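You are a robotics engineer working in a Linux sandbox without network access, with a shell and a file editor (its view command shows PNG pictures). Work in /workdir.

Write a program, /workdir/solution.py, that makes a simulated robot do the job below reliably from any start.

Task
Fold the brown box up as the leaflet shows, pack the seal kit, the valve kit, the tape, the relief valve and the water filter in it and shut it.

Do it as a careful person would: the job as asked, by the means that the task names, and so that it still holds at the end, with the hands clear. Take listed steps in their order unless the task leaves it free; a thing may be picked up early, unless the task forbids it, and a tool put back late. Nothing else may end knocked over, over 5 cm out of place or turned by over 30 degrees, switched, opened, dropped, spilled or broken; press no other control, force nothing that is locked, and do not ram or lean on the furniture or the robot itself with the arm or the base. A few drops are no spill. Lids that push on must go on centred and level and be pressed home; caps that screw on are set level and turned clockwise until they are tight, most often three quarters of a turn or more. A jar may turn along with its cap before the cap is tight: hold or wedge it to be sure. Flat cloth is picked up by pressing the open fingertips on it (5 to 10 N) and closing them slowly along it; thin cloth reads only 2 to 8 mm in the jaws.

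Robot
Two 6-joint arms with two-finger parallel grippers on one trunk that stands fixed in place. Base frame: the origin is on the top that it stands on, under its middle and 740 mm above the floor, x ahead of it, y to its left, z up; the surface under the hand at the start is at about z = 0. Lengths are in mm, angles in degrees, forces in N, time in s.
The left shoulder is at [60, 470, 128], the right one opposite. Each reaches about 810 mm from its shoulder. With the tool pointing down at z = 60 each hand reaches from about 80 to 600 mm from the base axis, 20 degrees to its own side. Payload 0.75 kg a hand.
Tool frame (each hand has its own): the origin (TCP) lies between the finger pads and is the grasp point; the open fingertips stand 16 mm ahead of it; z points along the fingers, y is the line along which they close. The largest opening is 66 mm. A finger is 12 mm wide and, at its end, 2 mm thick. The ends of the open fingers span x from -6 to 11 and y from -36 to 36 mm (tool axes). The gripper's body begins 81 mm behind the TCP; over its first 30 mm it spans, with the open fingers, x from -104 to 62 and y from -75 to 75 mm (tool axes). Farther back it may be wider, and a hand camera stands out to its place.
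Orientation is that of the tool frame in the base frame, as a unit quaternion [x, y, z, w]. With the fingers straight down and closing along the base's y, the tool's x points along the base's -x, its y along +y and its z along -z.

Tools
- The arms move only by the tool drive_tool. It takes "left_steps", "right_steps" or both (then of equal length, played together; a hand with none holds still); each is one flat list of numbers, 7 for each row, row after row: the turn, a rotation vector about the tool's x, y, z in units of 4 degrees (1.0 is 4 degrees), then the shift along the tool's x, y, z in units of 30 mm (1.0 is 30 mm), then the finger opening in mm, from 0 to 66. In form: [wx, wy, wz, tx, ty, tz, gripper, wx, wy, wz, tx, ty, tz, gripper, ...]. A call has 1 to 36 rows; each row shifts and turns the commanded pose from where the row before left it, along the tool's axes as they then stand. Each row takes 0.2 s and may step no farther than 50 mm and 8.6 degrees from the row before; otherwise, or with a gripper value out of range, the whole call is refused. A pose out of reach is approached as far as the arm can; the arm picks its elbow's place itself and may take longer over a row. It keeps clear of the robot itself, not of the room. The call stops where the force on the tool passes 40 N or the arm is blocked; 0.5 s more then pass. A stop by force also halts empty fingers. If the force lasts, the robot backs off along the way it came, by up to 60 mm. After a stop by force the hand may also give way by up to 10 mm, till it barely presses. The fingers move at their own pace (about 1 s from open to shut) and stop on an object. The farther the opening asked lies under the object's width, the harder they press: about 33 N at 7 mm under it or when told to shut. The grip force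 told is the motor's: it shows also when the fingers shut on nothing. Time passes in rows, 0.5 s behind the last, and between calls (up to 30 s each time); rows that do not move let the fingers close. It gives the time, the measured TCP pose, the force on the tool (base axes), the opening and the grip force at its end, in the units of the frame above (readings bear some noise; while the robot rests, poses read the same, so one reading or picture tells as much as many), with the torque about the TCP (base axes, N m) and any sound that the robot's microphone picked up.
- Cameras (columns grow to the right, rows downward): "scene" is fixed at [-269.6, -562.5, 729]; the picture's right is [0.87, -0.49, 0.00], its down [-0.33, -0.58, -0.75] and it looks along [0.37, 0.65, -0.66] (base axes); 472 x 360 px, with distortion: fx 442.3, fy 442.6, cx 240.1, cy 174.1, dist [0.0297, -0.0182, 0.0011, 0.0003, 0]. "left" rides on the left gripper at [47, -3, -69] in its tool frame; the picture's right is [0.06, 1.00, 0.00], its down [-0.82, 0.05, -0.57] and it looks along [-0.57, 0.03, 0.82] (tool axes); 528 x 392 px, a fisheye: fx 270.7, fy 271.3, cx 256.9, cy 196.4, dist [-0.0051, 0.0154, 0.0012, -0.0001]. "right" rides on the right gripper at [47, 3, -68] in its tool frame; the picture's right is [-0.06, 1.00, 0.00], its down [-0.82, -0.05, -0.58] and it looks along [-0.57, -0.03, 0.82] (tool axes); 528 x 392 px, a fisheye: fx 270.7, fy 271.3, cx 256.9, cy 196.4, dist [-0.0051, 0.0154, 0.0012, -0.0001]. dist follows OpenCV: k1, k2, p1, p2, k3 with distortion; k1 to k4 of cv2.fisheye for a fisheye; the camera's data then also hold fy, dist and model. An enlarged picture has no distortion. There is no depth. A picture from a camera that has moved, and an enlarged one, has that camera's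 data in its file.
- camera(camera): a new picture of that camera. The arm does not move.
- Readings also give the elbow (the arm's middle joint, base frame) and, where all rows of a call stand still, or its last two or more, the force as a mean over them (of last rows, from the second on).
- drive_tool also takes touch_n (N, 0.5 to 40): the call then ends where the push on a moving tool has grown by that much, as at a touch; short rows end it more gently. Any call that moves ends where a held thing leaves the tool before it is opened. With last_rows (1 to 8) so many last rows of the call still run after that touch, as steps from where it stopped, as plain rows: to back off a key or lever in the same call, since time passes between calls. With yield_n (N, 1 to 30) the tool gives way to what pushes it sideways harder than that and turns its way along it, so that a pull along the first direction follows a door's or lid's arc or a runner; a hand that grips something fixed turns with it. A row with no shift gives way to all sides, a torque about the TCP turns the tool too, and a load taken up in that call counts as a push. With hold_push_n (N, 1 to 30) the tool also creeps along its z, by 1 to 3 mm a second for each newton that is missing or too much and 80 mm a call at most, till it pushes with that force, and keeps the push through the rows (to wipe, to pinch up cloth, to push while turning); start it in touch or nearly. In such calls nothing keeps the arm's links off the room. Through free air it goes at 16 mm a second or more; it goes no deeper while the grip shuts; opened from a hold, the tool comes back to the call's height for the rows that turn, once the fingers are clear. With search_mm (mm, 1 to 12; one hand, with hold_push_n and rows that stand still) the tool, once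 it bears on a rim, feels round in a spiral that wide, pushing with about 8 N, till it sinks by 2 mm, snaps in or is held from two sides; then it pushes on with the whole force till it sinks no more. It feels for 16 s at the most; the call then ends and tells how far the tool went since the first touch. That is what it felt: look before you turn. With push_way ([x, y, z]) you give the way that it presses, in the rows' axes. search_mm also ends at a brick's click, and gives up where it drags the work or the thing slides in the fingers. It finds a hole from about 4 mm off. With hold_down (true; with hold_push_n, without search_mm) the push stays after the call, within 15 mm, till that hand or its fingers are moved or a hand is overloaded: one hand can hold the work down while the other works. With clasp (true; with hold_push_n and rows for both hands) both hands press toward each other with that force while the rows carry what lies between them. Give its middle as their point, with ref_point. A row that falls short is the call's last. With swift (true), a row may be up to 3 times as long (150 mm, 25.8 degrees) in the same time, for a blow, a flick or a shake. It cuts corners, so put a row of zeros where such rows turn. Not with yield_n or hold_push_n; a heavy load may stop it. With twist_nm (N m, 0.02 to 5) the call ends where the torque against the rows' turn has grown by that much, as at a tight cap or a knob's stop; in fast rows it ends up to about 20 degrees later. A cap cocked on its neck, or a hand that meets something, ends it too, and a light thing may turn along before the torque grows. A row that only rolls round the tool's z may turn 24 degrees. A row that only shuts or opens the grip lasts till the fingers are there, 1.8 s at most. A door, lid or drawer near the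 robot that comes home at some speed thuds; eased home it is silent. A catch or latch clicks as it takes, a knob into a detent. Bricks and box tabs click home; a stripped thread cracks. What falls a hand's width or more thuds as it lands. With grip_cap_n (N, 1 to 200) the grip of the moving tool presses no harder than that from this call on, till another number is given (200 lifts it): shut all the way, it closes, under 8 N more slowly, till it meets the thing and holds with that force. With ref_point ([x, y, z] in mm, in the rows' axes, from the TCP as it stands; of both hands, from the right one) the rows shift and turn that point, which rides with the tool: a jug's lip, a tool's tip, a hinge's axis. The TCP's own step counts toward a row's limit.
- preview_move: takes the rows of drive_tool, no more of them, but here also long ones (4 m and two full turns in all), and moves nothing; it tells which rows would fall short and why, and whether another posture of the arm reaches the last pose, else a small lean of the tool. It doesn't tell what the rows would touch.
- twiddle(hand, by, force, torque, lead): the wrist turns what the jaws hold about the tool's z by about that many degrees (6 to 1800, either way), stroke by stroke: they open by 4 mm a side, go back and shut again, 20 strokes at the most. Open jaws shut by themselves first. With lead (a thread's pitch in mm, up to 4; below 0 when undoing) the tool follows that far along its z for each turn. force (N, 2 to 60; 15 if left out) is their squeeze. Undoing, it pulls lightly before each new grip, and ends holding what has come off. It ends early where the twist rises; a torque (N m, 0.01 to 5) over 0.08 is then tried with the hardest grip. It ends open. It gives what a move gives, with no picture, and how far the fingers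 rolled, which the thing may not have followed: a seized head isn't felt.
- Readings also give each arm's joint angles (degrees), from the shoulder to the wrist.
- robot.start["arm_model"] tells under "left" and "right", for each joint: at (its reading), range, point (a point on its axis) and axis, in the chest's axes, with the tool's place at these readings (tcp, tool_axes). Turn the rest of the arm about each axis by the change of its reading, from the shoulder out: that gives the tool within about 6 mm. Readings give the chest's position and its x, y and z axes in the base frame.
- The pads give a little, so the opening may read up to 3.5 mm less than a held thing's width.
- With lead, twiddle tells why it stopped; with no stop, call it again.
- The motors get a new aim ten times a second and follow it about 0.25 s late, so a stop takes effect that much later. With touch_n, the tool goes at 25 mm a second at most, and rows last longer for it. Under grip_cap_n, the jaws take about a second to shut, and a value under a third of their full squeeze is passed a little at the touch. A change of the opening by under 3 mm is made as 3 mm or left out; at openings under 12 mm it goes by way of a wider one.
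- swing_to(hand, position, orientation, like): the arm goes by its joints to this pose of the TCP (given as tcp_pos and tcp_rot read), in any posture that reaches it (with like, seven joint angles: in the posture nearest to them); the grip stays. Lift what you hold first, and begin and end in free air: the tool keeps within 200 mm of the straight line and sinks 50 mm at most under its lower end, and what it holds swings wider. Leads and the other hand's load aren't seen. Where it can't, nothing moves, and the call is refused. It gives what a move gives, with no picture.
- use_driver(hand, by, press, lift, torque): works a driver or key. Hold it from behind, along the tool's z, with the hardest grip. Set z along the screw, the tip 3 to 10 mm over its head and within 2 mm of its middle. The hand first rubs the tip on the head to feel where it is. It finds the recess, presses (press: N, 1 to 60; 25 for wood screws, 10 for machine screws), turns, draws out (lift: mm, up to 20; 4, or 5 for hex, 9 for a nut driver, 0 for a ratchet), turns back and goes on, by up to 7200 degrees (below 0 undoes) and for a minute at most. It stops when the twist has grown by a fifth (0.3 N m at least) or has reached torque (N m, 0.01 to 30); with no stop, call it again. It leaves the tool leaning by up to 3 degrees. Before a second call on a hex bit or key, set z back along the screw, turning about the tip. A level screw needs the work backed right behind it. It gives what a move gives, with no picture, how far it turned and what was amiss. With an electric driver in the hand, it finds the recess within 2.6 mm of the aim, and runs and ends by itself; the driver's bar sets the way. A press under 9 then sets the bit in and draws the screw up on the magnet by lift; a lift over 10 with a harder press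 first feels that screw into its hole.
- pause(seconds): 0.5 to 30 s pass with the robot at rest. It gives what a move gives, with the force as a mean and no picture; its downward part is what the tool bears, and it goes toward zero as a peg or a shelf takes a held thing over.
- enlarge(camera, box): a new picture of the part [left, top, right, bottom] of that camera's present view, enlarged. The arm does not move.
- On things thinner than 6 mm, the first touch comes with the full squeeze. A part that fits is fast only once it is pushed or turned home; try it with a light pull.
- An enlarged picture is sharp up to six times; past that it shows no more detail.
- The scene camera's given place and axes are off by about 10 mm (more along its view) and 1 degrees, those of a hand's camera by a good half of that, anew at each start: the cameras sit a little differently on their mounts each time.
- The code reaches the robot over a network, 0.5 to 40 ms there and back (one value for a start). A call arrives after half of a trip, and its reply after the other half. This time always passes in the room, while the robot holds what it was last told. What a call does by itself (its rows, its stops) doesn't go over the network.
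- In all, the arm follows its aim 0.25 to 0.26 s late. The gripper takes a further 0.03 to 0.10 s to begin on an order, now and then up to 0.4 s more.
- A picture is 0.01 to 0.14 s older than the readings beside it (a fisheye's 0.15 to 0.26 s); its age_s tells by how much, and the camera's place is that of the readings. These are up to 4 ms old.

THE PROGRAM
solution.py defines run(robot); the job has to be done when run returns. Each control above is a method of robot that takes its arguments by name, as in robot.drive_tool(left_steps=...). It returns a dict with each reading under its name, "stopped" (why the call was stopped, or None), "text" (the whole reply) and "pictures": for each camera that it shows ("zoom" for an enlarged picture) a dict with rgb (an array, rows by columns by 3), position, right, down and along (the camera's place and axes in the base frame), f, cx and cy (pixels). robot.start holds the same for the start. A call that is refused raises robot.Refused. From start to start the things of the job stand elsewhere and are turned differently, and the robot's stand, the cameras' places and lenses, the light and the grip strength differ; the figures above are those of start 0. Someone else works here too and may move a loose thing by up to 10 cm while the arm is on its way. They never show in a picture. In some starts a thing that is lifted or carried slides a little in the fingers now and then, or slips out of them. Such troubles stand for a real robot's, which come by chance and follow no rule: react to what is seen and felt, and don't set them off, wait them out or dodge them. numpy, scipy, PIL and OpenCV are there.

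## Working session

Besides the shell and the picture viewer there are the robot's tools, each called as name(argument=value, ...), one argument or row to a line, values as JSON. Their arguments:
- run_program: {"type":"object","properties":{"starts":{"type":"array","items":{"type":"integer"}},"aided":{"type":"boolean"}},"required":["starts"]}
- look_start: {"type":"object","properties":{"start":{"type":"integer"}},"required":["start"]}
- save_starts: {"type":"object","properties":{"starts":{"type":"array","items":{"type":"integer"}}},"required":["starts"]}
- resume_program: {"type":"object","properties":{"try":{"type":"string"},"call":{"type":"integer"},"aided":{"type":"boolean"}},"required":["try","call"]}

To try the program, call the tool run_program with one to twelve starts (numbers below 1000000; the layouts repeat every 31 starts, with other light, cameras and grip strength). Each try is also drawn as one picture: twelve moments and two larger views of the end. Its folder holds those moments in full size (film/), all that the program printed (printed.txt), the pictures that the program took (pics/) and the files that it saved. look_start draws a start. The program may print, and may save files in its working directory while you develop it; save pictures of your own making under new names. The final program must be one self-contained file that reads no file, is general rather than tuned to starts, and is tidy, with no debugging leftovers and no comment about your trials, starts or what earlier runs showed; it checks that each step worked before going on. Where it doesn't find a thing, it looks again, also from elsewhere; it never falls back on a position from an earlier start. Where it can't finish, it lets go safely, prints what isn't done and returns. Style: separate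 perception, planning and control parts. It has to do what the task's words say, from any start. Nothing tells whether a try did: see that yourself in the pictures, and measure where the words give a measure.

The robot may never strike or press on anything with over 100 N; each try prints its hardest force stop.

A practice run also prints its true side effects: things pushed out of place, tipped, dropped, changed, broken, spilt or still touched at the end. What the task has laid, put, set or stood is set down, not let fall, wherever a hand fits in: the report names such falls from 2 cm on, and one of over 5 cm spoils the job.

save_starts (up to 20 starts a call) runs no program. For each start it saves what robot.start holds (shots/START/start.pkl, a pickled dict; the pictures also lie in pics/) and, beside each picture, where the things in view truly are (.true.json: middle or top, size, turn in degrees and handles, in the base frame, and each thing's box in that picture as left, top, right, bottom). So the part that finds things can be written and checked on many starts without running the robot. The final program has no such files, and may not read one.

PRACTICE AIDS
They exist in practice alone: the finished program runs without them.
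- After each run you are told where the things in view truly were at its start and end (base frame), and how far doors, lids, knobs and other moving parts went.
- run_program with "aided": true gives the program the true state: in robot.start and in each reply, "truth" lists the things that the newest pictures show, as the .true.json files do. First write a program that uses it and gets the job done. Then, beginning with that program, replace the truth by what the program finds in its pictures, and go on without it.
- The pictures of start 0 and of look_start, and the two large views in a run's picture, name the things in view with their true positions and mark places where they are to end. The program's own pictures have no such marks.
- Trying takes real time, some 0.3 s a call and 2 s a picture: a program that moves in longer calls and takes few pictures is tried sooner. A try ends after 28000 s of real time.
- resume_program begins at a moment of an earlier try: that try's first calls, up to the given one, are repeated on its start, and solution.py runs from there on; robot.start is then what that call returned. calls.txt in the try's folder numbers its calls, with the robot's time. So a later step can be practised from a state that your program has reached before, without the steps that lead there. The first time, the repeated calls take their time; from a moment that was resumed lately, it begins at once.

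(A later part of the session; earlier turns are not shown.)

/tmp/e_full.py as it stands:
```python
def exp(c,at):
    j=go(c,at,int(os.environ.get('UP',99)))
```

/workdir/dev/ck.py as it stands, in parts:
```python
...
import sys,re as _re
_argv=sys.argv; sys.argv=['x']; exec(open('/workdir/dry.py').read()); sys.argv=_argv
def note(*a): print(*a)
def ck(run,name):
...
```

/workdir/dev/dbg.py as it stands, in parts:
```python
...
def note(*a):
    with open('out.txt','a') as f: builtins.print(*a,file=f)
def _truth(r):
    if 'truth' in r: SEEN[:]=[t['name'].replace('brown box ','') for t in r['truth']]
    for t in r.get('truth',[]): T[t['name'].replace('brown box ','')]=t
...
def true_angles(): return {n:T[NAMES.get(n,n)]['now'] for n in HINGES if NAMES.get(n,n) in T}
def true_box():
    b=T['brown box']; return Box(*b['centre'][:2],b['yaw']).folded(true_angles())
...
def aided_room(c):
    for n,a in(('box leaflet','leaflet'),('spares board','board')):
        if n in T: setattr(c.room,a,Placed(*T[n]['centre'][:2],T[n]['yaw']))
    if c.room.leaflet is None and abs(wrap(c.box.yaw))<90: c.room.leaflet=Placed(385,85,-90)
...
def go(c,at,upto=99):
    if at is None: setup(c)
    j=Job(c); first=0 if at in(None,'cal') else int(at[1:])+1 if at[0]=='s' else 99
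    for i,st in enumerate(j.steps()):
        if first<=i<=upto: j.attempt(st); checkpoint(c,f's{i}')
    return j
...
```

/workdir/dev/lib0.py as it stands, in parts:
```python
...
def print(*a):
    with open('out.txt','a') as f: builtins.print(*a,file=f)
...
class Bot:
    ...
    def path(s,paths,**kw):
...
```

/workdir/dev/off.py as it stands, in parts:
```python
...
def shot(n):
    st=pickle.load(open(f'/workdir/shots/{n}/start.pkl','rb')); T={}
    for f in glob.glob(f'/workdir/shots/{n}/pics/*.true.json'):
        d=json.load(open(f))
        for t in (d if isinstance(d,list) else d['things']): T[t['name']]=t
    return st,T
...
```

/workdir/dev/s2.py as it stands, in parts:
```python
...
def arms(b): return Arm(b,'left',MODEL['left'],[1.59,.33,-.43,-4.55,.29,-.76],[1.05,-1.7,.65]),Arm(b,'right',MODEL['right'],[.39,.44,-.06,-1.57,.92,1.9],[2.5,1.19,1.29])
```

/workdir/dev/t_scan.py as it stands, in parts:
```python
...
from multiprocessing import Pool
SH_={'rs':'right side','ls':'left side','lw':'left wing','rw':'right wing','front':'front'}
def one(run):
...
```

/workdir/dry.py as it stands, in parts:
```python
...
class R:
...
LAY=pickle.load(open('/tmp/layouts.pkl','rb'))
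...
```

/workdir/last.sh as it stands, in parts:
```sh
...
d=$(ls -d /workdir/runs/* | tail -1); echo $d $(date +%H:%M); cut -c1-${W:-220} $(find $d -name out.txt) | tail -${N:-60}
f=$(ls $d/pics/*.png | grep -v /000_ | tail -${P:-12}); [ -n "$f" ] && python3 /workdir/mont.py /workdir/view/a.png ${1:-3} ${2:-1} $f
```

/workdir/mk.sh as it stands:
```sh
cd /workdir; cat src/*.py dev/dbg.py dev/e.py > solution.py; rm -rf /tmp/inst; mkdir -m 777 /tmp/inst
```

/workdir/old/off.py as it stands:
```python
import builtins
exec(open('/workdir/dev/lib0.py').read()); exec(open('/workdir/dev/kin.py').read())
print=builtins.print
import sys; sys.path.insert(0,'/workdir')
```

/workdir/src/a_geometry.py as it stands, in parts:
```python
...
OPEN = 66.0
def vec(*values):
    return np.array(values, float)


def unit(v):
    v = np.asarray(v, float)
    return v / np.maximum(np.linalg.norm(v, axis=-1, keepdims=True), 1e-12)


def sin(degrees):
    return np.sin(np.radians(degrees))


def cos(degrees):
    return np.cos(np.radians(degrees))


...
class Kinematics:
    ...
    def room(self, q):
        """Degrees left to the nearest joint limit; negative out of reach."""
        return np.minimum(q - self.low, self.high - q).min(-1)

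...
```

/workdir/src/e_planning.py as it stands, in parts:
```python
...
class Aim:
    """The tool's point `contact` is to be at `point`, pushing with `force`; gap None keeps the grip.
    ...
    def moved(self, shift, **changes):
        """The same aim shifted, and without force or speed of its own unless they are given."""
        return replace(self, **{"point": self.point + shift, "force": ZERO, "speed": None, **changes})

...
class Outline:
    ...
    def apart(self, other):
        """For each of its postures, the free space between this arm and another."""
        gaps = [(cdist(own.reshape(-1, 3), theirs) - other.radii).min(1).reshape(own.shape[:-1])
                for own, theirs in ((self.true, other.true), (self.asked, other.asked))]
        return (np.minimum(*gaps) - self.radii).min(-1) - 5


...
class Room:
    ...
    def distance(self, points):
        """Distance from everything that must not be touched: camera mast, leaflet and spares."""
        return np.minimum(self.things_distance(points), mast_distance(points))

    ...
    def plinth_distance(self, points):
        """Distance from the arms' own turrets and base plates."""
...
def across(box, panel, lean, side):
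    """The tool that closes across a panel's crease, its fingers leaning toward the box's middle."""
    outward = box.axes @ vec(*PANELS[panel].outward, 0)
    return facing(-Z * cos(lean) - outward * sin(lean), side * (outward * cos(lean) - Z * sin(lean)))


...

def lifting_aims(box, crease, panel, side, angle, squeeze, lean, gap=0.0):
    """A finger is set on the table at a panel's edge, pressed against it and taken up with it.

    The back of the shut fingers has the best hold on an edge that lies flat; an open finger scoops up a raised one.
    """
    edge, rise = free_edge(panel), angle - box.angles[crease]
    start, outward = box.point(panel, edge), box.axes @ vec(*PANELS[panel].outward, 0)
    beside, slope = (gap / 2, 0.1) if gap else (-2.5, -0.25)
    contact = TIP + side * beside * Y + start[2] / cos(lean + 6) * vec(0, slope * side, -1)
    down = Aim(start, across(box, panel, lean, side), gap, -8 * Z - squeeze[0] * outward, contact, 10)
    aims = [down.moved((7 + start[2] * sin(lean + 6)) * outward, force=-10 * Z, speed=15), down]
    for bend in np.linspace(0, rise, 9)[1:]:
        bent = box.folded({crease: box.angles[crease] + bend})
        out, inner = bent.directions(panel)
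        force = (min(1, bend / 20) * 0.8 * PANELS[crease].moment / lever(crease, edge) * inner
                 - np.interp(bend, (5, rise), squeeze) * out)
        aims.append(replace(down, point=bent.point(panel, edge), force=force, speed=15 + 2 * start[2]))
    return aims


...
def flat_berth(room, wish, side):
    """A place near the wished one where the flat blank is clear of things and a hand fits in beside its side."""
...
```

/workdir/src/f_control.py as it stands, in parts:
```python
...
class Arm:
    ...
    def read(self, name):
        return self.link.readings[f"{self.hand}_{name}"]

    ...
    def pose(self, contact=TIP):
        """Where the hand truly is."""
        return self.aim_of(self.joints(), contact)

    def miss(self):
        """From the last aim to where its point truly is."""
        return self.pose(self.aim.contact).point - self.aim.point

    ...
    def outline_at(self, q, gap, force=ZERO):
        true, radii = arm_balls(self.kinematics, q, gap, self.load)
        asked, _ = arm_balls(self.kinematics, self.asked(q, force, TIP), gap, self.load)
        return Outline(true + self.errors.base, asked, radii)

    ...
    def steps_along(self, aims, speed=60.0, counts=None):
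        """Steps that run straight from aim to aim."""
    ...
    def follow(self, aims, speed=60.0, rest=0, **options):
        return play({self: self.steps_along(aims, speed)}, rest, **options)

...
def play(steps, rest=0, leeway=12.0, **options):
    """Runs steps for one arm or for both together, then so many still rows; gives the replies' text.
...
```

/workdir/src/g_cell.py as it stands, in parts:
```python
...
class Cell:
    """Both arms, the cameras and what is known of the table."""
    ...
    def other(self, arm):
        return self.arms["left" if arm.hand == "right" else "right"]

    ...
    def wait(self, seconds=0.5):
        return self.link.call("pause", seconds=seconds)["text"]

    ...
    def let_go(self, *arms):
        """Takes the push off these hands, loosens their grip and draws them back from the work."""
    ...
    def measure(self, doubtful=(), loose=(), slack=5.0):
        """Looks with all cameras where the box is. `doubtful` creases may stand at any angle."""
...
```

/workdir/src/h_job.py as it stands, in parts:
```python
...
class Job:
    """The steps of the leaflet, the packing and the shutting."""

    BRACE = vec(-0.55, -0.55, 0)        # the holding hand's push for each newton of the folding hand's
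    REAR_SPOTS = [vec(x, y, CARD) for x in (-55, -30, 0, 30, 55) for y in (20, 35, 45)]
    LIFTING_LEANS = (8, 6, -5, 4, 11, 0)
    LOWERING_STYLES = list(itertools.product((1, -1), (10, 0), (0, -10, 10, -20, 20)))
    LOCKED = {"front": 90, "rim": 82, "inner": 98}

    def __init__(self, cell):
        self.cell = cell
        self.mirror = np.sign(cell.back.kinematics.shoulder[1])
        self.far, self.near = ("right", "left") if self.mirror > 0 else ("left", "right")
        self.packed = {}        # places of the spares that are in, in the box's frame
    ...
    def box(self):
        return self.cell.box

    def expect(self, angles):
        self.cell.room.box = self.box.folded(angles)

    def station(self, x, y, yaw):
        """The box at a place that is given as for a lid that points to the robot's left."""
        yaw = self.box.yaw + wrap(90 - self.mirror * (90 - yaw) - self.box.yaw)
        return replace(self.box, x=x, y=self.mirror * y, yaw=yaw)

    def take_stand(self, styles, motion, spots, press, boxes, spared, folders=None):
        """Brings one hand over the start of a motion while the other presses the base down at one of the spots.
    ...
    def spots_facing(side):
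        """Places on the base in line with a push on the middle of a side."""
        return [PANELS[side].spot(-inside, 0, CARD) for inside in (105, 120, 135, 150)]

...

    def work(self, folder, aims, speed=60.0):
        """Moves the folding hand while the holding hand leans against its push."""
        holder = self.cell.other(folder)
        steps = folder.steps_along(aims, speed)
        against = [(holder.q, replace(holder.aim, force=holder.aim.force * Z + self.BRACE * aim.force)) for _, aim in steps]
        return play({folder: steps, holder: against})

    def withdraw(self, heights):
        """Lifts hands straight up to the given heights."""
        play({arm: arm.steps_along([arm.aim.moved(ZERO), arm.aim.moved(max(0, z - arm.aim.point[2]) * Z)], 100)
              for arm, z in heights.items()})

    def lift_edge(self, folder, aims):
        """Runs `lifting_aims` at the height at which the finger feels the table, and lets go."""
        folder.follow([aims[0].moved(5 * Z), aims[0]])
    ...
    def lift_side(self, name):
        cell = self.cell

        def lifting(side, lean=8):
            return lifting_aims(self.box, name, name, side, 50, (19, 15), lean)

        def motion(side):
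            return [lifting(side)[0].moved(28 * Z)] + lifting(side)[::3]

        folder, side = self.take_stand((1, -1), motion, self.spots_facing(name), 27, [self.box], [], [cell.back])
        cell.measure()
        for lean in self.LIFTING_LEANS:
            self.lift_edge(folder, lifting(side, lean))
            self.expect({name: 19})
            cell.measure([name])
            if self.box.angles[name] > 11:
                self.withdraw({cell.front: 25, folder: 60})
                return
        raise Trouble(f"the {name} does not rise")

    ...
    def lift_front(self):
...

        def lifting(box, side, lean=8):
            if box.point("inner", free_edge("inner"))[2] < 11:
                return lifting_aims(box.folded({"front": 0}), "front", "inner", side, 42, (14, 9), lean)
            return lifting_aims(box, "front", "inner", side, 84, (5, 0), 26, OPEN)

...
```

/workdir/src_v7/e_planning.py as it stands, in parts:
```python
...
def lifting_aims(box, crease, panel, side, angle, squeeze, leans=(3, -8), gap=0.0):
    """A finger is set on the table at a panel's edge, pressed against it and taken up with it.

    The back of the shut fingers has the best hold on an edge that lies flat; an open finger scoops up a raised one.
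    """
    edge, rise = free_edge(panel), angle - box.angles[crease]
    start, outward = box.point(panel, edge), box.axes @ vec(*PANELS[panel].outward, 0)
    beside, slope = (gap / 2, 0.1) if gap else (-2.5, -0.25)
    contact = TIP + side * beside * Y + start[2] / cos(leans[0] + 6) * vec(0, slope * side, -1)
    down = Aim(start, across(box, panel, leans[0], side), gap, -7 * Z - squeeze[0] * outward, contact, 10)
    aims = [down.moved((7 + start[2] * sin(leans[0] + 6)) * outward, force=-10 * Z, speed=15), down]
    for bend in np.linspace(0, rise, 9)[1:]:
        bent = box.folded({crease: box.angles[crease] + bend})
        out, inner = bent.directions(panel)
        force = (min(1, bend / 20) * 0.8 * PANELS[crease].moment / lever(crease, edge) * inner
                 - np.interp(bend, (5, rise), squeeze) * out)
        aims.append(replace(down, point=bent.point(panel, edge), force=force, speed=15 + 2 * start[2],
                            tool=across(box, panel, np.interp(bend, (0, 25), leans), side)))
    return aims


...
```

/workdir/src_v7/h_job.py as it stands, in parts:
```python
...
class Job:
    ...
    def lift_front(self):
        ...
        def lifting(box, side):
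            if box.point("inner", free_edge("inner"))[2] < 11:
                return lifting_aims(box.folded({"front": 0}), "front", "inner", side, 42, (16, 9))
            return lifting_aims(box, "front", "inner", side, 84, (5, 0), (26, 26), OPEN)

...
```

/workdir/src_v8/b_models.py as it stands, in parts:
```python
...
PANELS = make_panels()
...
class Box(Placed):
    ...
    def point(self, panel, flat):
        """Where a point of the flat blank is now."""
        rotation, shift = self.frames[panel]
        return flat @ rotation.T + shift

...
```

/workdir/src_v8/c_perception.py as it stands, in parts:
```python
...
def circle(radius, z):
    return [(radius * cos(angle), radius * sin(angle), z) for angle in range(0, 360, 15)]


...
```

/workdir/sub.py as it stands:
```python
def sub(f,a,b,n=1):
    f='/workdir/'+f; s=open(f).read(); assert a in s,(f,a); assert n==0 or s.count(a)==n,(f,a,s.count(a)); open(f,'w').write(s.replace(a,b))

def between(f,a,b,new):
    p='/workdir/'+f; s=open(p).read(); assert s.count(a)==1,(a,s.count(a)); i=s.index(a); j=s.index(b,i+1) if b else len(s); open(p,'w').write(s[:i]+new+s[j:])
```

```bash
cd /workdir && cat > p.py <<'E'
from sub import *
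f='src/e_planning.py'
sub(f,'squeeze, lean, gap=0.0):','squeeze, leans, gap=0.0):')
sub(f,'''cos(lean + 6) * vec(0, slope * side, -1)
    down = Aim(start, across(box, panel, lean, side),''','''cos(leans[0] + 6) * vec(0, slope * side, -1)
    down = Aim(start, across(box, panel, leans[0], side),''')
sub(f,'sin(lean + 6)) * outward','sin(leans[0] + 6)) * outward')
sub(f,'''force=force, speed=15 + 2 * start[2]))''','''force=force, speed=15 + 2 * start[2],
                            tool=across(box, panel, np.interp(bend, (0, 25), leans), side)))''')
f='src/h_job.py'
sub(f,'LIFTING_LEANS = (8, 6, -5, 4, 11, 0)','LIFTING_LEANS = ((3, -8), (3, -8), (-5, -8), (3, -8), (8, 8), (0, 0))')
sub(f,'def lifting(side, lean=8):','def lifting(side, lean=(3, -8)):')
sub(f,'def lifting(box, side, lean=8):','def lifting(box, side, lean=(3, -8)):')
sub(f,'(5, 0), 26, OPEN','(5, 0), (26, 26), OPEN')
E
python3 p.py; cat > dev/e.py <<'E'
_ls=Job.lift_side
def _xls(self,name):
    c=self.cell
    def lifting(side,leans=(3,-8),angle=50,sq=(19,15)): return lifting_aims(self.box,name,name,side,angle,sq,leans)
    folder,side=self.take_stand((1,-1),lambda s:[lifting(s)[0].moved(28*Z)]+lifting(s)[::3],self.spots_facing(name),27,[self.box],[],[c.back])
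    for leans,speed,sq,up in (((8,8),15,19,1),((3,-8),15,19,1),((3,-8),60,19,1),((-5,-5),15,19,1),((-2,-22),15,19,1),((-10,-10),15,19,1),((0,0),15,19,1),((0,0),15,12,1),((0,0),4,19,1)):
        try:
            c.measure()
            aims=lifting(side,leans,12,(sq,sq)); aims=aims[:2]+[replace(a,speed=speed) for a in (aims[5::4] if speed<50 else aims[-1:])]
            folder.follow([aims[0].moved(5*Z),aims[0]]); level=np.clip(folder.miss()[2],-2,3)*Z
            z=lambda: folder.pose(aims[0].contact).point[2]; A=lambda: true_angles()[name]
            z0=z(); self.work(folder,[replace(aims[1],point=aims[1].point+level)]); z1,a1=z(),A()
            self.work(folder,[replace(a,point=a.point+level) for a in aims[2:]]); z2,a2=z(),A(); N=abs((vec(*folder.read('wrist_force'))@self.box.axes)[0])
            c.wait(3); z3,a3=z(),A()
            note(f'X {leans} v{speed} sq{sq} N{N:.0f} push dz{z1-z0:.1f} a{a1:.1f} | dz{z2-z0:.1f} a{a2:.1f} slip {z2-z0-54*sin(a2):.1f} | dz{z3-z0:.1f} slip {z3-z0-54*sin(a3):.1f}')
            self.work(folder,[aims[-1].moved(12*unit(aims[0].point-aims[1].point))],90)
        except Trouble as t: note('X',leans,t); self.work(folder,[aims[0].moved(8*Z)],90)
    c.let_go(*c.arms.values())
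    Job.lift_side=_ls
    try: _ls(self,name)
    finally: DONE.add(name)
DONE=set()
_fs=Job.fold_side
def _xfs(self,name):
    Job.lift_side=_ls if name in DONE else _xls
    return _fs(self,name)
Job.fold_side=_xfs
def exp(c,at):
    j=go(c,at,1)
E
./mk.sh; L=900 python3 dry.py 18
```

```text
Trying again: the hands have no room to work together.
Trying again: the hands have no room to work together.
Trying again: the hands have no room to work together.
Trying again: the hands have no room to work together.
== 18 ready [0. 0. 0.] ('leaflet', array([0., 0., 0.])) ('board', array([0., 0., 0.]))
CHECKPOINT cal 57
pair -8.1 15.8 -2.9
pair -8.1 15.8 -2.9
pair -8.1 15.8 -2.9
pair -8.1 15.8 -2.9
pair -8.1 15.8 -2.9
EXC take_stand:1886 < _dts:2634 < _xls:2646 < fold_side:1990 < _xfs:2667 < attempt:2485 < go:2616 < exp:2670 < run:2584 Trouble: the hands have no room to work together
real 5 cpu 6 [60 172 -20] 
```

```bash
cd /workdir && cp dev/e.py /tmp/e_x.py; cp /tmp/e_full.py dev/e.py; ./mk.sh; cat > /tmp/t17.py <<'E'
import sys
sys.argv=['x']; exec(open('/workdir/dry.py').read())
def note(*a): print(*a)
import matplotlib; matplotlib.use('Agg')
E
cat > /tmp/t17.py <<'E'
import sys
sys.argv=['x']; exec(open('/workdir/dry.py').read())
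def note(*a): print('   ',*a)
im=np.full((2*500,3*520,3),255,np.uint8)
for k,n in enumerate((18,21,7,23,17,26)):
    st,tr=shot(n); st['truth']=list(LAY[n].values()); T.clear(); _truth(st); c=Cell(R(st)); c.room.box=box=true_box(); aided_room(c)
    j=Job(c); least=75+60*max(0,-sin(box.yaw))
    goal=flat_berth(c.room,replace(j.station(np.clip(box.x,least,200),np.clip(box.y,60,180),0),yaw=box.yaw),'right side')
    print(n,vec(box.x,box.y,box.yaw),vec(goal.x,goal.y),c.room.leaflet,c.room.board)
    P=lambda p:(int(k%3*520+140+p[0]*.6),int(k//3*500+330-p[1]*.6))
    g=np.stack(np.meshgrid(np.arange(-230,630,4.),np.arange(-280,550,4.)),-1).reshape(-1,2)
    for z,col in((2,(200,200,200)),(120,(120,120,120))):
        pts=np.c_[g,np.full(len(g),z)]
        for p in pts[np.minimum(c.room.distance(pts),c.room.plinth_distance(pts))<=0]: cv2.circle(im,P(p),1,col,-1)
    for b,col in((box,(0,0,255)),(goal,(0,160,0))):
        for nm,pn in PANELS.items(): cv2.polylines(im,[np.array([P(p) for p in b.point(nm,pn.ring)])],True,col,1)
cv2.imwrite('/workdir/view/a.png',im)
E
python3 /tmp/t17.py | cut -c1-200
```

```text
18 [ 60. 172. -20.] [ 67.5 172. ] Placed(x=395.0, y=109.0, yaw=-97.0) Placed(x=92.0, y=-248.0, yaw=-96.0)
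21 [ 84. 182. -19.] [ 58.5 180. ] Placed(x=399.0, y=10.0, yaw=-89.0) Placed(x=105.0, y=-199.0, yaw=-97.0)
7 [ 32. 149.   0.] [ 75. 149.] Placed(x=435.0, y=44.0, yaw=-89.0) Placed(x=96.0, y=-257.0, yaw=-100.0)
23 [ 38. 156.  -1.] [ 76. 156.] Placed(x=404.0, y=60.0, yaw=-101.0) Placed(x=95.0, y=-208.0, yaw=-93.0)
17 [ 73. 154.   4.] [ 55. 154.] Placed(x=385.0, y=135.0, yaw=-95.0) Placed(x=143.0, y=-249.0, yaw=-91.0)
26 [ 70. 164.  -9.] [ 84.4 164. ] Placed(x=450.0, y=70.0, yaw=-81.0) Placed(x=111.0, y=-206.0, yaw=-86.0)
```

View /workdir/view/a.png

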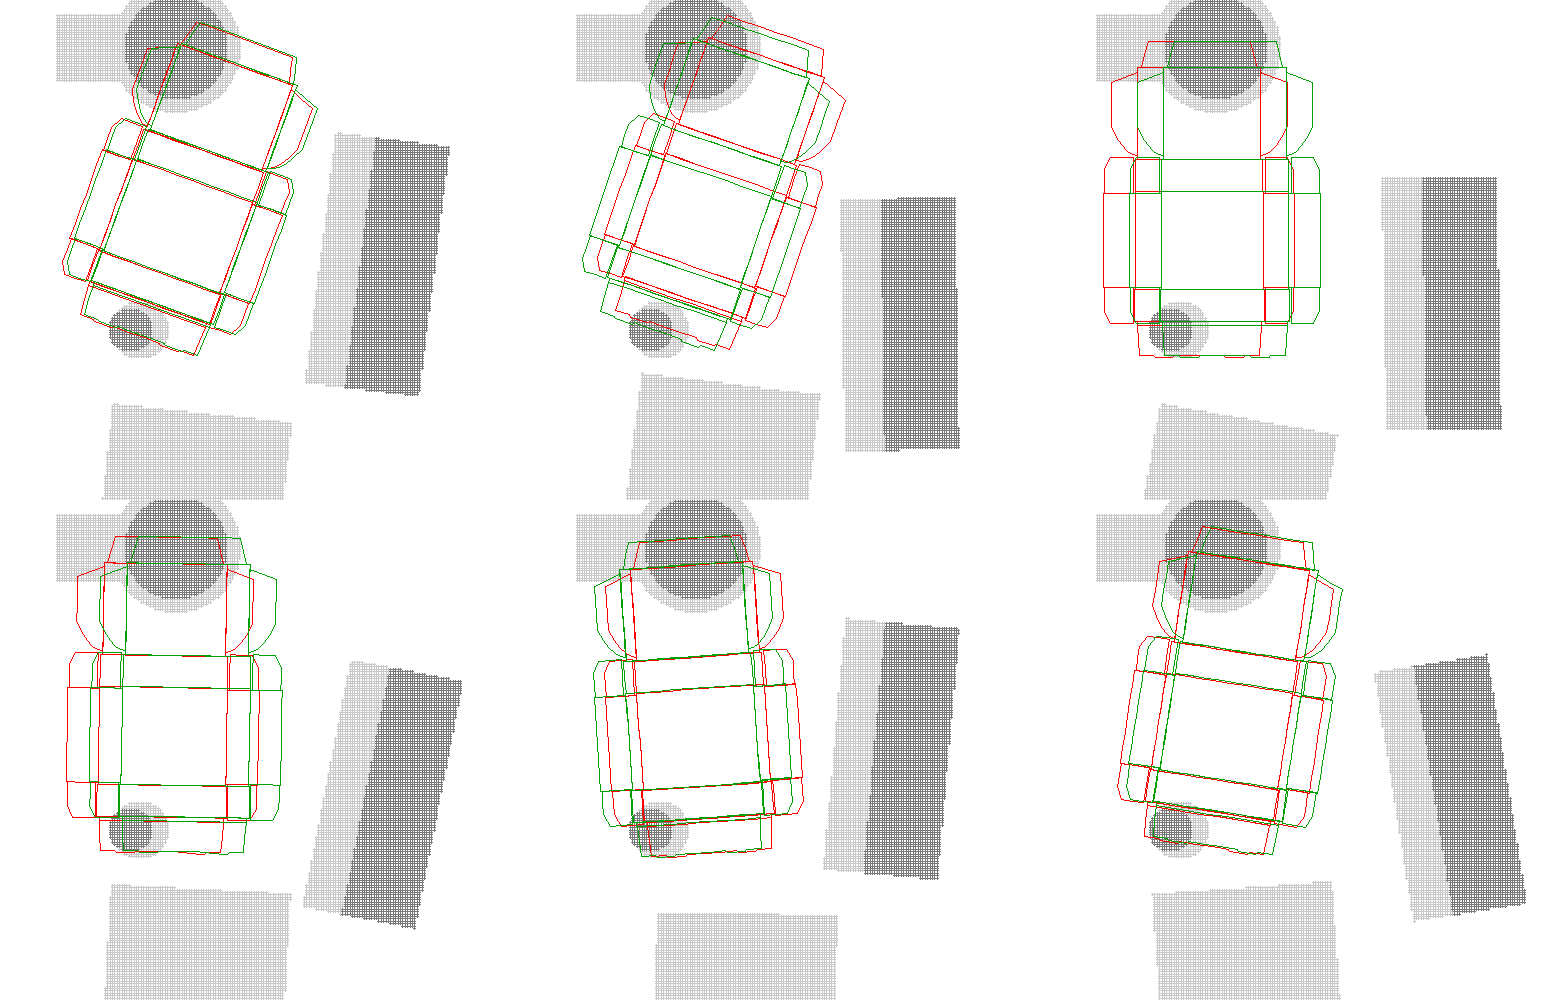

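```bash
cd /workdir && cat > p.py <<'E'
from sub import *
f='src/h_job.py'
sub(f,'''        def lifting(side, lean=(3, -8)):
            return lifting_aims(self.box, name, name, side, 50, (19, 15), lean)

        def motion(side):
            return [lifting(side)[0].moved(28 * Z)] + lifting(side)[::3]
''','''        def lifting(side, angle, leans):
            return lifting_aims(self.box, name, name, side, angle, (19, 15), leans)

        def motion(side):
            first, second = (lifting(side, *lift) for lift in self.SIDE_LIFTS[:2])
            return [first[0].moved(28 * Z)] + first[::9] + second[::9]
''')
sub(f,'''        for lean in self.LIFTING_LEANS:
            self.lift_edge(folder, lifting(side, lean))
            self.expect({name: 19})''','''        for angle, leans in self.SIDE_LIFTS:
            self.lift_edge(folder, lifting(side, angle, leans))
            self.expect({name: 0.38 * angle})''')
sub(f,'''    LIFTING_LEANS = ((3, -8), (3, -8), (-5, -8), (3, -8), (8, 8), (0, 0))''','''    SIDE_LIFTS = ((25, (3, -8)), (50, (5, 5)), (25, (-5, -8)), (50, (5, 5)), (25, (0, -8)), (50, (8, 8)))
    LIFTING_LEANS = ((8, 8), (6, 6), (-5, -5), (4, 4), (3, -8), (0, 0))''')
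sub(f,'def lifting(box, side, lean=(3, -8)):','def lifting(box, side, lean=(8, 8)):')
E
python3 p.py; ./mk.sh; UP=1 M=9 ./dryall.sh; sed -i 's/def lifting(side,leans=(3,-8),angle=50/def lifting(side,leans=(3,-10),angle=25/' /tmp/e_x.py
```

```text
0: 6.0@cal
1: 8.1@cal
3: 6.2@cal
4: 6.2@cal
5: 5.7@cal
7: 4.6@cal
8: 4.7@cal
9: 5.2@cal
13: 8.8@cal
14: 7.0@cal 8.8@cal
15: 7.8@cal
17: -0.4@cal 6.3@cal
18: -4.2@cal 0.8@cal
19: 5.1@cal
20: 8.1@cal
21: -3.7@cal 2.0@cal
22: -2.8@cal 5.8@cal
23: 5.1@cal
25: 4.9@cal
26: 1.6@cal 8.5@cal
27: 4.4@cal
28: 3.9@cal
```

```bash
cd /workdir && cat > p.py <<'E'
from sub import *
f='src/h_job.py'
between(f,'    def work(self','    def withdraw(','''    def work(self, folder, aims, speed=60.0):
        """Moves the folding hand while the holding hand leans against its push, as far as there is room for that."""
        holder, steps, against = self.cell.other(folder), folder.steps_along(aims, speed), []
        for q, aim in steps:
            outline = folder.outline_at(q, folder.gap, aim.force)
            for share in (1, 0.85, 0.7, 0.55, 0.4, 0.2):
                force = holder.aim.force * Z + share * self.BRACE * aim.force
                if holder.outline_at(holder.q, holder.gap, force).apart(outline) > 3:
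                    break
            if share < 1: note("brace", share)
            against.append((holder.q, replace(holder.aim, force=force)))
        return play({folder: steps, holder: against})

''')
E
python3 p.py; sed -i 's/            if share < 1: note("brace", share)/            note("brace", share, once=share == 1)/' src/h_job.py
python3 - <<'E'
import sys; sys.path.insert(0,'/workdir')
from sub import *
sub('dev/dbg.py','''def note(*a):
''','''_LAST=[None]
def note(*a,once=None):
    if once or (once is False and _LAST[0]==a): return
    _LAST[0]=a if once is False else None
''')
sub('dev/ck.py','def note(*a): print(*a)','def note(*a,once=None): once or print(*a)')
E
cp /tmp/e_x.py dev/e.py; ./mk.sh; L=700 python3 dry.py 18
```

```text
Trying again: the hands have no room to work together.
Trying again: the hands have no room to work together.
Trying again: the hands have no room to work together.
Trying again: the hands have no room to work together.
== 18 ready [0. 0. 0.] ('leaflet', array([0., 0., 0.])) ('board', array([0., 0., 0.]))
CHECKPOINT cal 57
pair -10.3 15.8 -2.9
pair -10.3 15.8 -2.9
pair -10.3 15.8 -2.9
pair -10.3 15.8 -2.9
pair -10.3 15.8 -2.9
EXC take_stand:1887 < _dts:2645 < _xls:2657 < fold_side:1998 < _xfs:2678 < attempt:2493 < go:2627 < exp:2681 < run:2595 Trouble: the hands have no room to work together
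real 5 cpu 6 [60 172 -20] 
```

run_program(
  starts=[335,429,328,433],
  aided=true,
)

```text
start 335: the program ran to its end; ended at 439 s after 334 calls; force stops 0; side effects: none; picture: runs/072_start335/film.png
truly, at the start (base frame, mm): brown box middle [70.0, 169.0, 2.0], turned 18.0 degrees; seal kit middle [3.0, -170.0, 22.0], turned -3.0 degrees; brown box inside top [69.0, 170.0, 3.0], turned 18.0 degrees; valve kit middle [2.0, -270.0, 22.0], turned 2.0 degrees; tape middle [103.0, -171.0, 21.0], turned -91.0 degrees; relief valve middle [107.0, -271.0, 23.0], turned -91.0 degrees; water filter middle [192.0, -223.0, 23.0], turned -1.0 degrees; box leaflet middle [377.0, 38.0, 133.0], turned -95.0 degrees; brown box right front ear middle [229.0, 108.0, 2.0], turned to -0.0 degrees (shut 90.0, open 0.0); brown box inner wall middle [122.0, 9.0, 2.0], turned to -0.0 degrees (shut 90.0, open 0.0); brown box wall top middle [113.0, 37.0, 2.0], turned to -0.0 degrees (shut 90.0, open 0.0); brown box front wall middle [103.0, 66.0, 2.0], turned to -0.0 degrees (shut 90.0, open 0.0); brown box right side middle [196.0, 210.0, 2.0], turned to 0.0 degrees (shut 90.0, open 0.0); spares board middle [87.0, -221.0, 6.0], turned -91.0 degrees; brown box left front ear middle [-23.0, 25.0, 2.0], turned to -0.0 degrees (shut 90.0, open 0.0); brown box right back ear middle [163.0, 312.0, 2.0], turned to 0.0 degrees (shut 90.0, open 0.0)
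truly, at the end (base frame, mm): brown box middle [150.0, 210.0, 2.0], turned -1.0 degrees; seal kit middle [3.0, -170.0, 22.0], turned -3.0 degrees; brown box inside top [150.0, 212.0, 3.0], turned -1.0 degrees; valve kit middle [2.0, -270.0, 22.0], turned 2.0 degrees; tape middle [103.0, -171.0, 21.0], turned -91.0 degrees; relief valve middle [107.0, -271.0, 23.0], turned -91.0 degrees; brown box left side middle [44.0, 212.0, 28.0], turned to 92.5 degrees (shut 90.0, open 0.0); brown box right side middle [260.0, 208.0, 28.0], turned to 81.9 degrees (shut 90.0, open 0.0); brown box left back ear middle [29.0, 315.0, 29.0], turned to -35.2 degrees (shut 90.0, open 0.0); brown box front wall middle [147.0, 102.0, 2.0], turned to 0.0 degrees (shut 90.0, open 0.0); brown box back wall middle [152.0, 318.0, 2.0], turned to 0.0 degrees (shut 90.0, open 0.0); brown box left front ear middle [25.0, 110.0, 29.0], turned to -35.2 degrees (shut 90.0, open 0.0); brown box right front ear middle [272.0, 104.0, 26.0], turned to -28.7 degrees (shut 90.0, open 0.0); brown box wall top middle [147.0, 72.0, 2.0], turned to -0.0 degrees (shut 90.0, open 0.0); brown box right back ear middle [278.0, 310.0, 25.0], turned to -34.0 degrees (shut 90.0, open 0.0); brown box inner wall middle [146.0, 43.0, 2.0], turned to -0.0 degrees (shut 90.0, open 0.0)
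truly, parts that move: brown box right front ear turns from 90 (shut) to 0 (open) degrees: -0 at the start, -68 to -0 on the way, -28.7 at the end; brown box inner wall turns from 90 (shut) to 0 (open) degrees: -0 at the start, -0 to -0 on the way, -0 at the end; brown box wall top turns from 90 (shut) to 0 (open) degrees: -0 at the start, -0 to -0 on the way, -0 at the end; brown box front wall turns from 90 (shut) to 0 (open) degrees: -0 at the start, -0 to 0.1 on the way, 0 at the end; brown box right side turns from 90 (shut) to 0 (open) degrees: 0 at the start, 0 to 157.8 on the way, 81.9 at the end; brown box left front ear turns from 90 (shut) to 0 (open) degrees: -0 at the start, -64.6 to 0.1 on the way, -35.2 at the end; brown box right back ear turns from 90 (shut) to 0 (open) degrees: 0 at the start, -67.9 to 0.1 on the way, -34 at the end; brown box back wall turns from 90 (shut) to 0 (open) degrees: -0 at the start, -0 to 0.4 on the way, 0 at the end

start 429: the program ran to its end; ended at 813 s after 627 calls; force stops 0; side effects: none; picture: runs/072_start429/film.png
truly, at the start (base frame, mm): brown box middle [71.0, 164.0, 2.0], turned -9.0 degrees; seal kit middle [23.0, -162.0, 22.0], turned 2.0 degrees; brown box inside top [71.0, 165.0, 3.0], turned -9.0 degrees; valve kit middle [30.0, -262.0, 22.0], turned 7.0 degrees; tape middle [123.0, -155.0, 21.0], turned -86.0 degrees; relief valve middle [135.0, -255.0, 23.0], turned -86.0 degrees; water filter middle [216.0, -199.0, 23.0], turned 4.0 degrees; brown box right lid wing middle [225.0, 357.0, 2.0], turned to 0.0 degrees (shut 90.0, open 0.0); brown box lid flap middle [118.0, 470.0, 2.0], turned to 0.0 degrees (shut 90.0, open 0.0); brown box right back ear middle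 [219.0, 249.0, 2.0], turned to 0.0 degrees (shut 90.0, open 0.0); brown box lid middle [103.0, 372.0, 2.0], turned to 0.0 degrees (shut 90.0, open 0.0); spares board middle [111.0, -206.0, 6.0], turned -86.0 degrees; brown box back wall middle [87.0, 271.0, 2.0], turned to -0.0 degrees (shut 90.0, open 0.0); box leaflet middle [450.0, 70.0, 133.0], turned -82.0 degrees; brown box right side middle [202.0, 143.0, 2.0], turned to 0.0 degrees (shut 90.0, open 0.0); orange t-shirt middle [616.0, -284.0, 46.0], its own corners (two of the hem, then the upper outer ends) [[518.0, -241.0, 2.0], [550.0, -260.0, 1.0], [520.0, -324.0, 30.0], [520.0, -309.0, 4.0]], the middle of its top edge [675.0, -305.0, 79.0], 12% lying open
truly, at the end (base frame, mm): brown box middle [149.0, 224.0, 2.0], turned 5.0 degrees; seal kit middle [23.0, -162.0, 22.0], turned 2.0 degrees; brown box inside top [149.0, 226.0, 3.0], turned 5.0 degrees; valve kit middle [30.0, -262.0, 22.0], turned 7.0 degrees; tape middle [123.0, -155.0, 21.0], turned -86.0 degrees; relief valve middle [135.0, -255.0, 23.0], turned -86.0 degrees; brown box left side middle [44.0, 215.0, 28.0], turned to 92.9 degrees (shut 90.0, open 0.0); brown box right side middle [258.0, 234.0, 28.0], turned to 82.2 degrees (shut 90.0, open 0.0); brown box left back ear middle [17.0, 314.0, 29.0], turned to -36.6 degrees (shut 90.0, open 0.0); brown box front wall middle [158.0, 116.0, 2.0], turned to 0.1 degrees (shut 90.0, open 0.0); brown box back wall middle [139.0, 332.0, 2.0], turned to 0.0 degrees (shut 90.0, open 0.0); brown box left front ear middle [36.0, 112.0, 29.0], turned to -36.6 degrees (shut 90.0, open 0.0); brown box right front ear middle [283.0, 133.0, 26.0], turned to -32.8 degrees (shut 90.0, open 0.0);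 brown box wall top middle [161.0, 86.0, 2.0], turned to -0.0 degrees (shut 90.0, open 0.0); brown box right back ear middle [265.0, 337.0, 26.0], turned to -33.4 degrees (shut 90.0, open 0.0); brown box inner wall middle [164.0, 57.0, 2.0], turned to -0.0 degrees (shut 90.0, open 0.0)
truly, parts that move: brown box right lid wing turns from 90 (shut) to 0 (open) degrees: 0 at the start, 0 to 0 on the way, 0 at the end; brown box lid flap turns from 90 (shut) to 0 (open) degrees: 0 at the start, 0 to 0 on the way, 0 at the end; brown box right back ear turns from 90 (shut) to 0 (open) degrees: 0 at the start, -68.6 to 0.5 on the way, -33.4 at the end; brown box lid turns from 90 (shut) to 0 (open) degrees: 0 at the start, 0 to 0 on the way, -0 at the end; brown box back wall turns from 90 (shut) to 0 (open) degrees: -0 at the start, -0 to 0.1 on the way, 0 at the end; brown box right side turns from 90 (shut) to 0 (open) degrees: 0 at the start, 0 to 157.9 on the way, 82.2 at the end; brown box front wall turns from 90 (shut) to 0 (open) degrees: -0 at the start, -0 to 0.4 on the way, 0.1 at the end; brown box left side turns from 90 (shut) to 0 (open) degrees: 0 at the start, 0 to 157.7 on the way, 92.9 at the end
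Trying again: the right side does not rise.
Trying again: the left side does not rise.
Trying again: the left side does not rise.
Trying again: the left side does not rise.

start 328: the program ran to its end; ended at 92 s after 63 calls; force stops 0; side effects: none; picture: runs/072_start328/film.png
truly, at the start (base frame, mm): brown box middle [60.0, 172.0, 2.0], turned -20.0 degrees; seal kit middle [13.0, -190.0, 22.0], turned -8.0 degrees; brown box inside top [60.0, 174.0, 3.0], turned -20.0 degrees; valve kit middle [3.0, -289.0, 22.0], turned -3.0 degrees; tape middle [112.0, -200.0, 21.0], turned -96.0 degrees; relief valve middle [107.0, -300.0, 23.0], turned -96.0 degrees; water filter middle [197.0, -259.0, 23.0], turned -6.0 degrees; brown box right lid wing middle [247.0, 333.0, 2.0], turned to 0.0 degrees (shut 90.0, open 0.0); brown box lid flap middle [164.0, 464.0, 2.0], turned to 0.0 degrees (shut 90.0, open 0.0); brown box lid middle [131.0, 371.0, 2.0], turned to 0.0 degrees (shut 90.0, open 0.0); brown box right back ear middle [221.0, 229.0, 2.0], turned to 0.0 degrees (shut 90.0, open 0.0); box leaflet middle [395.0, 109.0, 133.0], turned -97.0 degrees; spares board middle [92.0, -248.0, 6.0], turned -96.0 degrees; brown box back wall middle [96.0, 274.0, 2.0], turned to -0.0 degrees (shut 90.0, open 0.0); brown box left lid wing middle [16.0, 416.0, 2.0], turned to 0.0 degrees (shut 90.0, open 0.0); orange t-shirt middle [616.0, -284.0, 46.0], its own corners (two of the hem, then the upper outer ends) [[518.0, -241.0, 2.0], [550.0, -260.0, 1.0], [520.0, -324.0, 30.0], [520.0, -309.0, 4.0]], the middle of its top edge [675.0, -305.0, 79.0], 12% lying open
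truly, at the end (base frame, mm): brown box middle [60.0, 172.0, 2.0], turned -20.0 degrees; seal kit middle [13.0, -190.0, 22.0], turned -8.0 degrees; brown box inside top [60.0, 174.0, 3.0], turned -20.0 degrees; valve kit middle [3.0, -289.0, 22.0], turned -3.0 degrees; tape middle [112.0, -200.0, 21.0], turned -96.0 degrees; relief valve middle [107.0, -300.0, 23.0], turned -96.0 degrees; water filter middle [197.0, -259.0, 23.0], turned -6.0 degrees; spares board middle [92.0, -248.0, 6.0], turned -96.0 degrees; brown box back wall middle [96.0, 274.0, 2.0], turned to -0.0 degrees (shut 90.0, open 0.0); brown box right back ear middle [221.0, 229.0, 2.0], turned to 0.0 degrees (shut 90.0, open 0.0); brown box right side middle [185.0, 127.0, 2.0], turned to 0.0 degrees (shut 90.0, open 0.0); brown box lid middle [131.0, 371.0, 2.0], turned to 0.0 degrees (shut 90.0, open 0.0); brown box right lid wing middle [247.0, 333.0, 2.0], turned to 0.0 degrees (shut 90.0, open 0.0); box leaflet middle [395.0, 109.0, 133.0], turned -97.0 degrees; brown box front wall middle [23.0, 70.0, 2.0], turned to -0.0 degrees (shut 90.0, open 0.0); brown box left back ear middle [-29.0, 318.0, 2.0], turned to 0.0 degrees (shut 90.0, open 0.0)
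truly, parts that move: brown box right lid wing turns from 90 (shut) to 0 (open) degrees: 0 at the start, 0 to 0 on the way, 0 at the end; brown box lid flap turns from 90 (shut) to 0 (open) degrees: 0 at the start, 0 to 0 on the way, 0 at the end; brown box lid turns from 90 (shut) to 0 (open) degrees: 0 at the start, 0 to 0 on the way, 0 at the end; brown box right back ear turns from 90 (shut) to 0 (open) degrees: 0 at the start, 0 to 0 on the way, 0 at the end; brown box back wall turns from 90 (shut) to 0 (open) degrees: -0 at the start, -0 to -0 on the way, -0 at the end; brown box left lid wing turns from 90 (shut) to 0 (open) degrees: 0 at the start, 0 to 0 on the way, 0 at the end; brown box right side turns from 90 (shut) to 0 (open) degrees: 0 at the start, 0 to 0 on the way, 0 at the end; brown box right front ear turns from 90 (shut) to 0 (open) degrees: -0 at the start, -0 to -0 on the way, -0 at the end
Trying again: the hands have no room to work together.
Trying again: the hands have no room to work together.
Trying again: the hands have no room to work together.
Trying again: the hands have no room to work together.

start 433: the program ran to its end; ended at 569 s after 432 calls; force stops 0; side effects: none; picture: runs/072_start433/film.png
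truly, at the start (base frame, mm): brown box middle [91.0, 166.0, 2.0], turned -8.0 degrees; seal kit middle [26.0, -159.0, 22.0], turned 6.0 degrees; brown box inside top [91.0, 168.0, 3.0], turned -8.0 degrees; valve kit middle [40.0, -258.0, 22.0], turned 11.0 degrees; tape middle [125.0, -146.0, 21.0], turned -82.0 degrees; relief valve middle [144.0, -244.0, 23.0], turned -82.0 degrees; water filter middle [221.0, -183.0, 23.0], turned 8.0 degrees; box leaflet middle [408.0, 80.0, 133.0], turned -94.0 degrees; brown box right front ear middle [208.0, 41.0, 2.0], turned to -0.0 degrees (shut 90.0, open 0.0); brown box right side middle [223.0, 147.0, 2.0], turned to 0.0 degrees (shut 90.0, open 0.0); brown box wall top middle [72.0, 29.0, 2.0], turned to -0.0 degrees (shut 90.0, open 0.0); brown box inner wall middle [67.0, 0.0, 2.0], turned to -0.0 degrees (shut 90.0, open 0.0); brown box front wall middle [76.0, 59.0, 2.0], turned to -0.0 degrees (shut 90.0, open 0.0); spares board middle [117.0, -197.0, 6.0], turned -82.0 degrees; brown box right back ear middle [238.0, 254.0, 2.0], turned to 0.0 degrees (shut 90.0, open 0.0); brown box back wall middle [106.0, 273.0, 2.0], turned to -0.0 degrees (shut 90.0, open 0.0)
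truly, at the end (base frame, mm): brown box middle [160.0, 224.0, 2.0], turned 2.0 degrees; seal kit middle [26.0, -159.0, 22.0], turned 6.0 degrees; brown box inside top [160.0, 226.0, 3.0], turned 2.0 degrees; valve kit middle [40.0, -258.0, 22.0], turned 11.0 degrees; tape middle [125.0, -146.0, 21.0], turned -82.0 degrees; relief valve middle [144.0, -244.0, 23.0], turned -82.0 degrees; water filter middle [221.0, -183.0, 23.0], turned 8.0 degrees; brown box left side middle [55.0, 221.0, 28.0], turned to 92.6 degrees (shut 90.0, open 0.0); brown box left back ear middle [34.0, 322.0, 29.0], turned to -36.7 degrees (shut 90.0, open 0.0); brown box right side middle [270.0, 228.0, 28.0], turned to 82.9 degrees (shut 90.0, open 0.0); brown box front wall middle [163.0, 116.0, 2.0], turned to 0.1 degrees (shut 90.0, open 0.0); brown box back wall middle [157.0, 333.0, 2.0], turned to 0.0 degrees (shut 90.0, open 0.0); brown box left front ear middle [40.0, 119.0, 29.0], turned to -36.7 degrees (shut 90.0, open 0.0); brown box wall top middle [164.0, 86.0, 2.0], turned to -0.0 degrees (shut 90.0, open 0.0); brown box right front ear middle [290.0, 126.0, 26.0], turned to -36.2 degrees (shut 90.0, open 0.0); brown box right back ear middle [285.0, 329.0, 26.0], turned to -37.8 degrees (shut 90.0, open 0.0)
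truly, parts that move: brown box right front ear turns from 90 (shut) to 0 (open) degrees: -0 at the start, -72.2 to 0.4 on the way, -36.2 at the end; brown box right side turns from 90 (shut) to 0 (open) degrees: 0 at the start, 0 to 159.2 on the way, 82.9 at the end; brown box wall top turns from 90 (shut) to 0 (open) degrees: -0 at the start, -0.1 to -0 on the way, -0 at the end; brown box inner wall turns from 90 (shut) to 0 (open) degrees: -0 at the start, -0 to -0 on the way, -0 at the end; brown box front wall turns from 90 (shut) to 0 (open) degrees: -0 at the start, -0 to 0.3 on the way, 0.1 at the end; brown box right back ear turns from 90 (shut) to 0 (open) degrees: 0 at the start, -72.2 to 0.8 on the way, -37.8 at the end; brown box back wall turns from 90 (shut) to 0 (open) degrees: -0 at the start, -0.1 to 0.2 on the way, 0 at the end; brown box lid turns from 90 (shut) to 0 (open) degrees: 0 at the start, -0.1 to 0 on the way, 0 at the end
Trying again: a move fell short.
Trying again: the left side does not rise.
```

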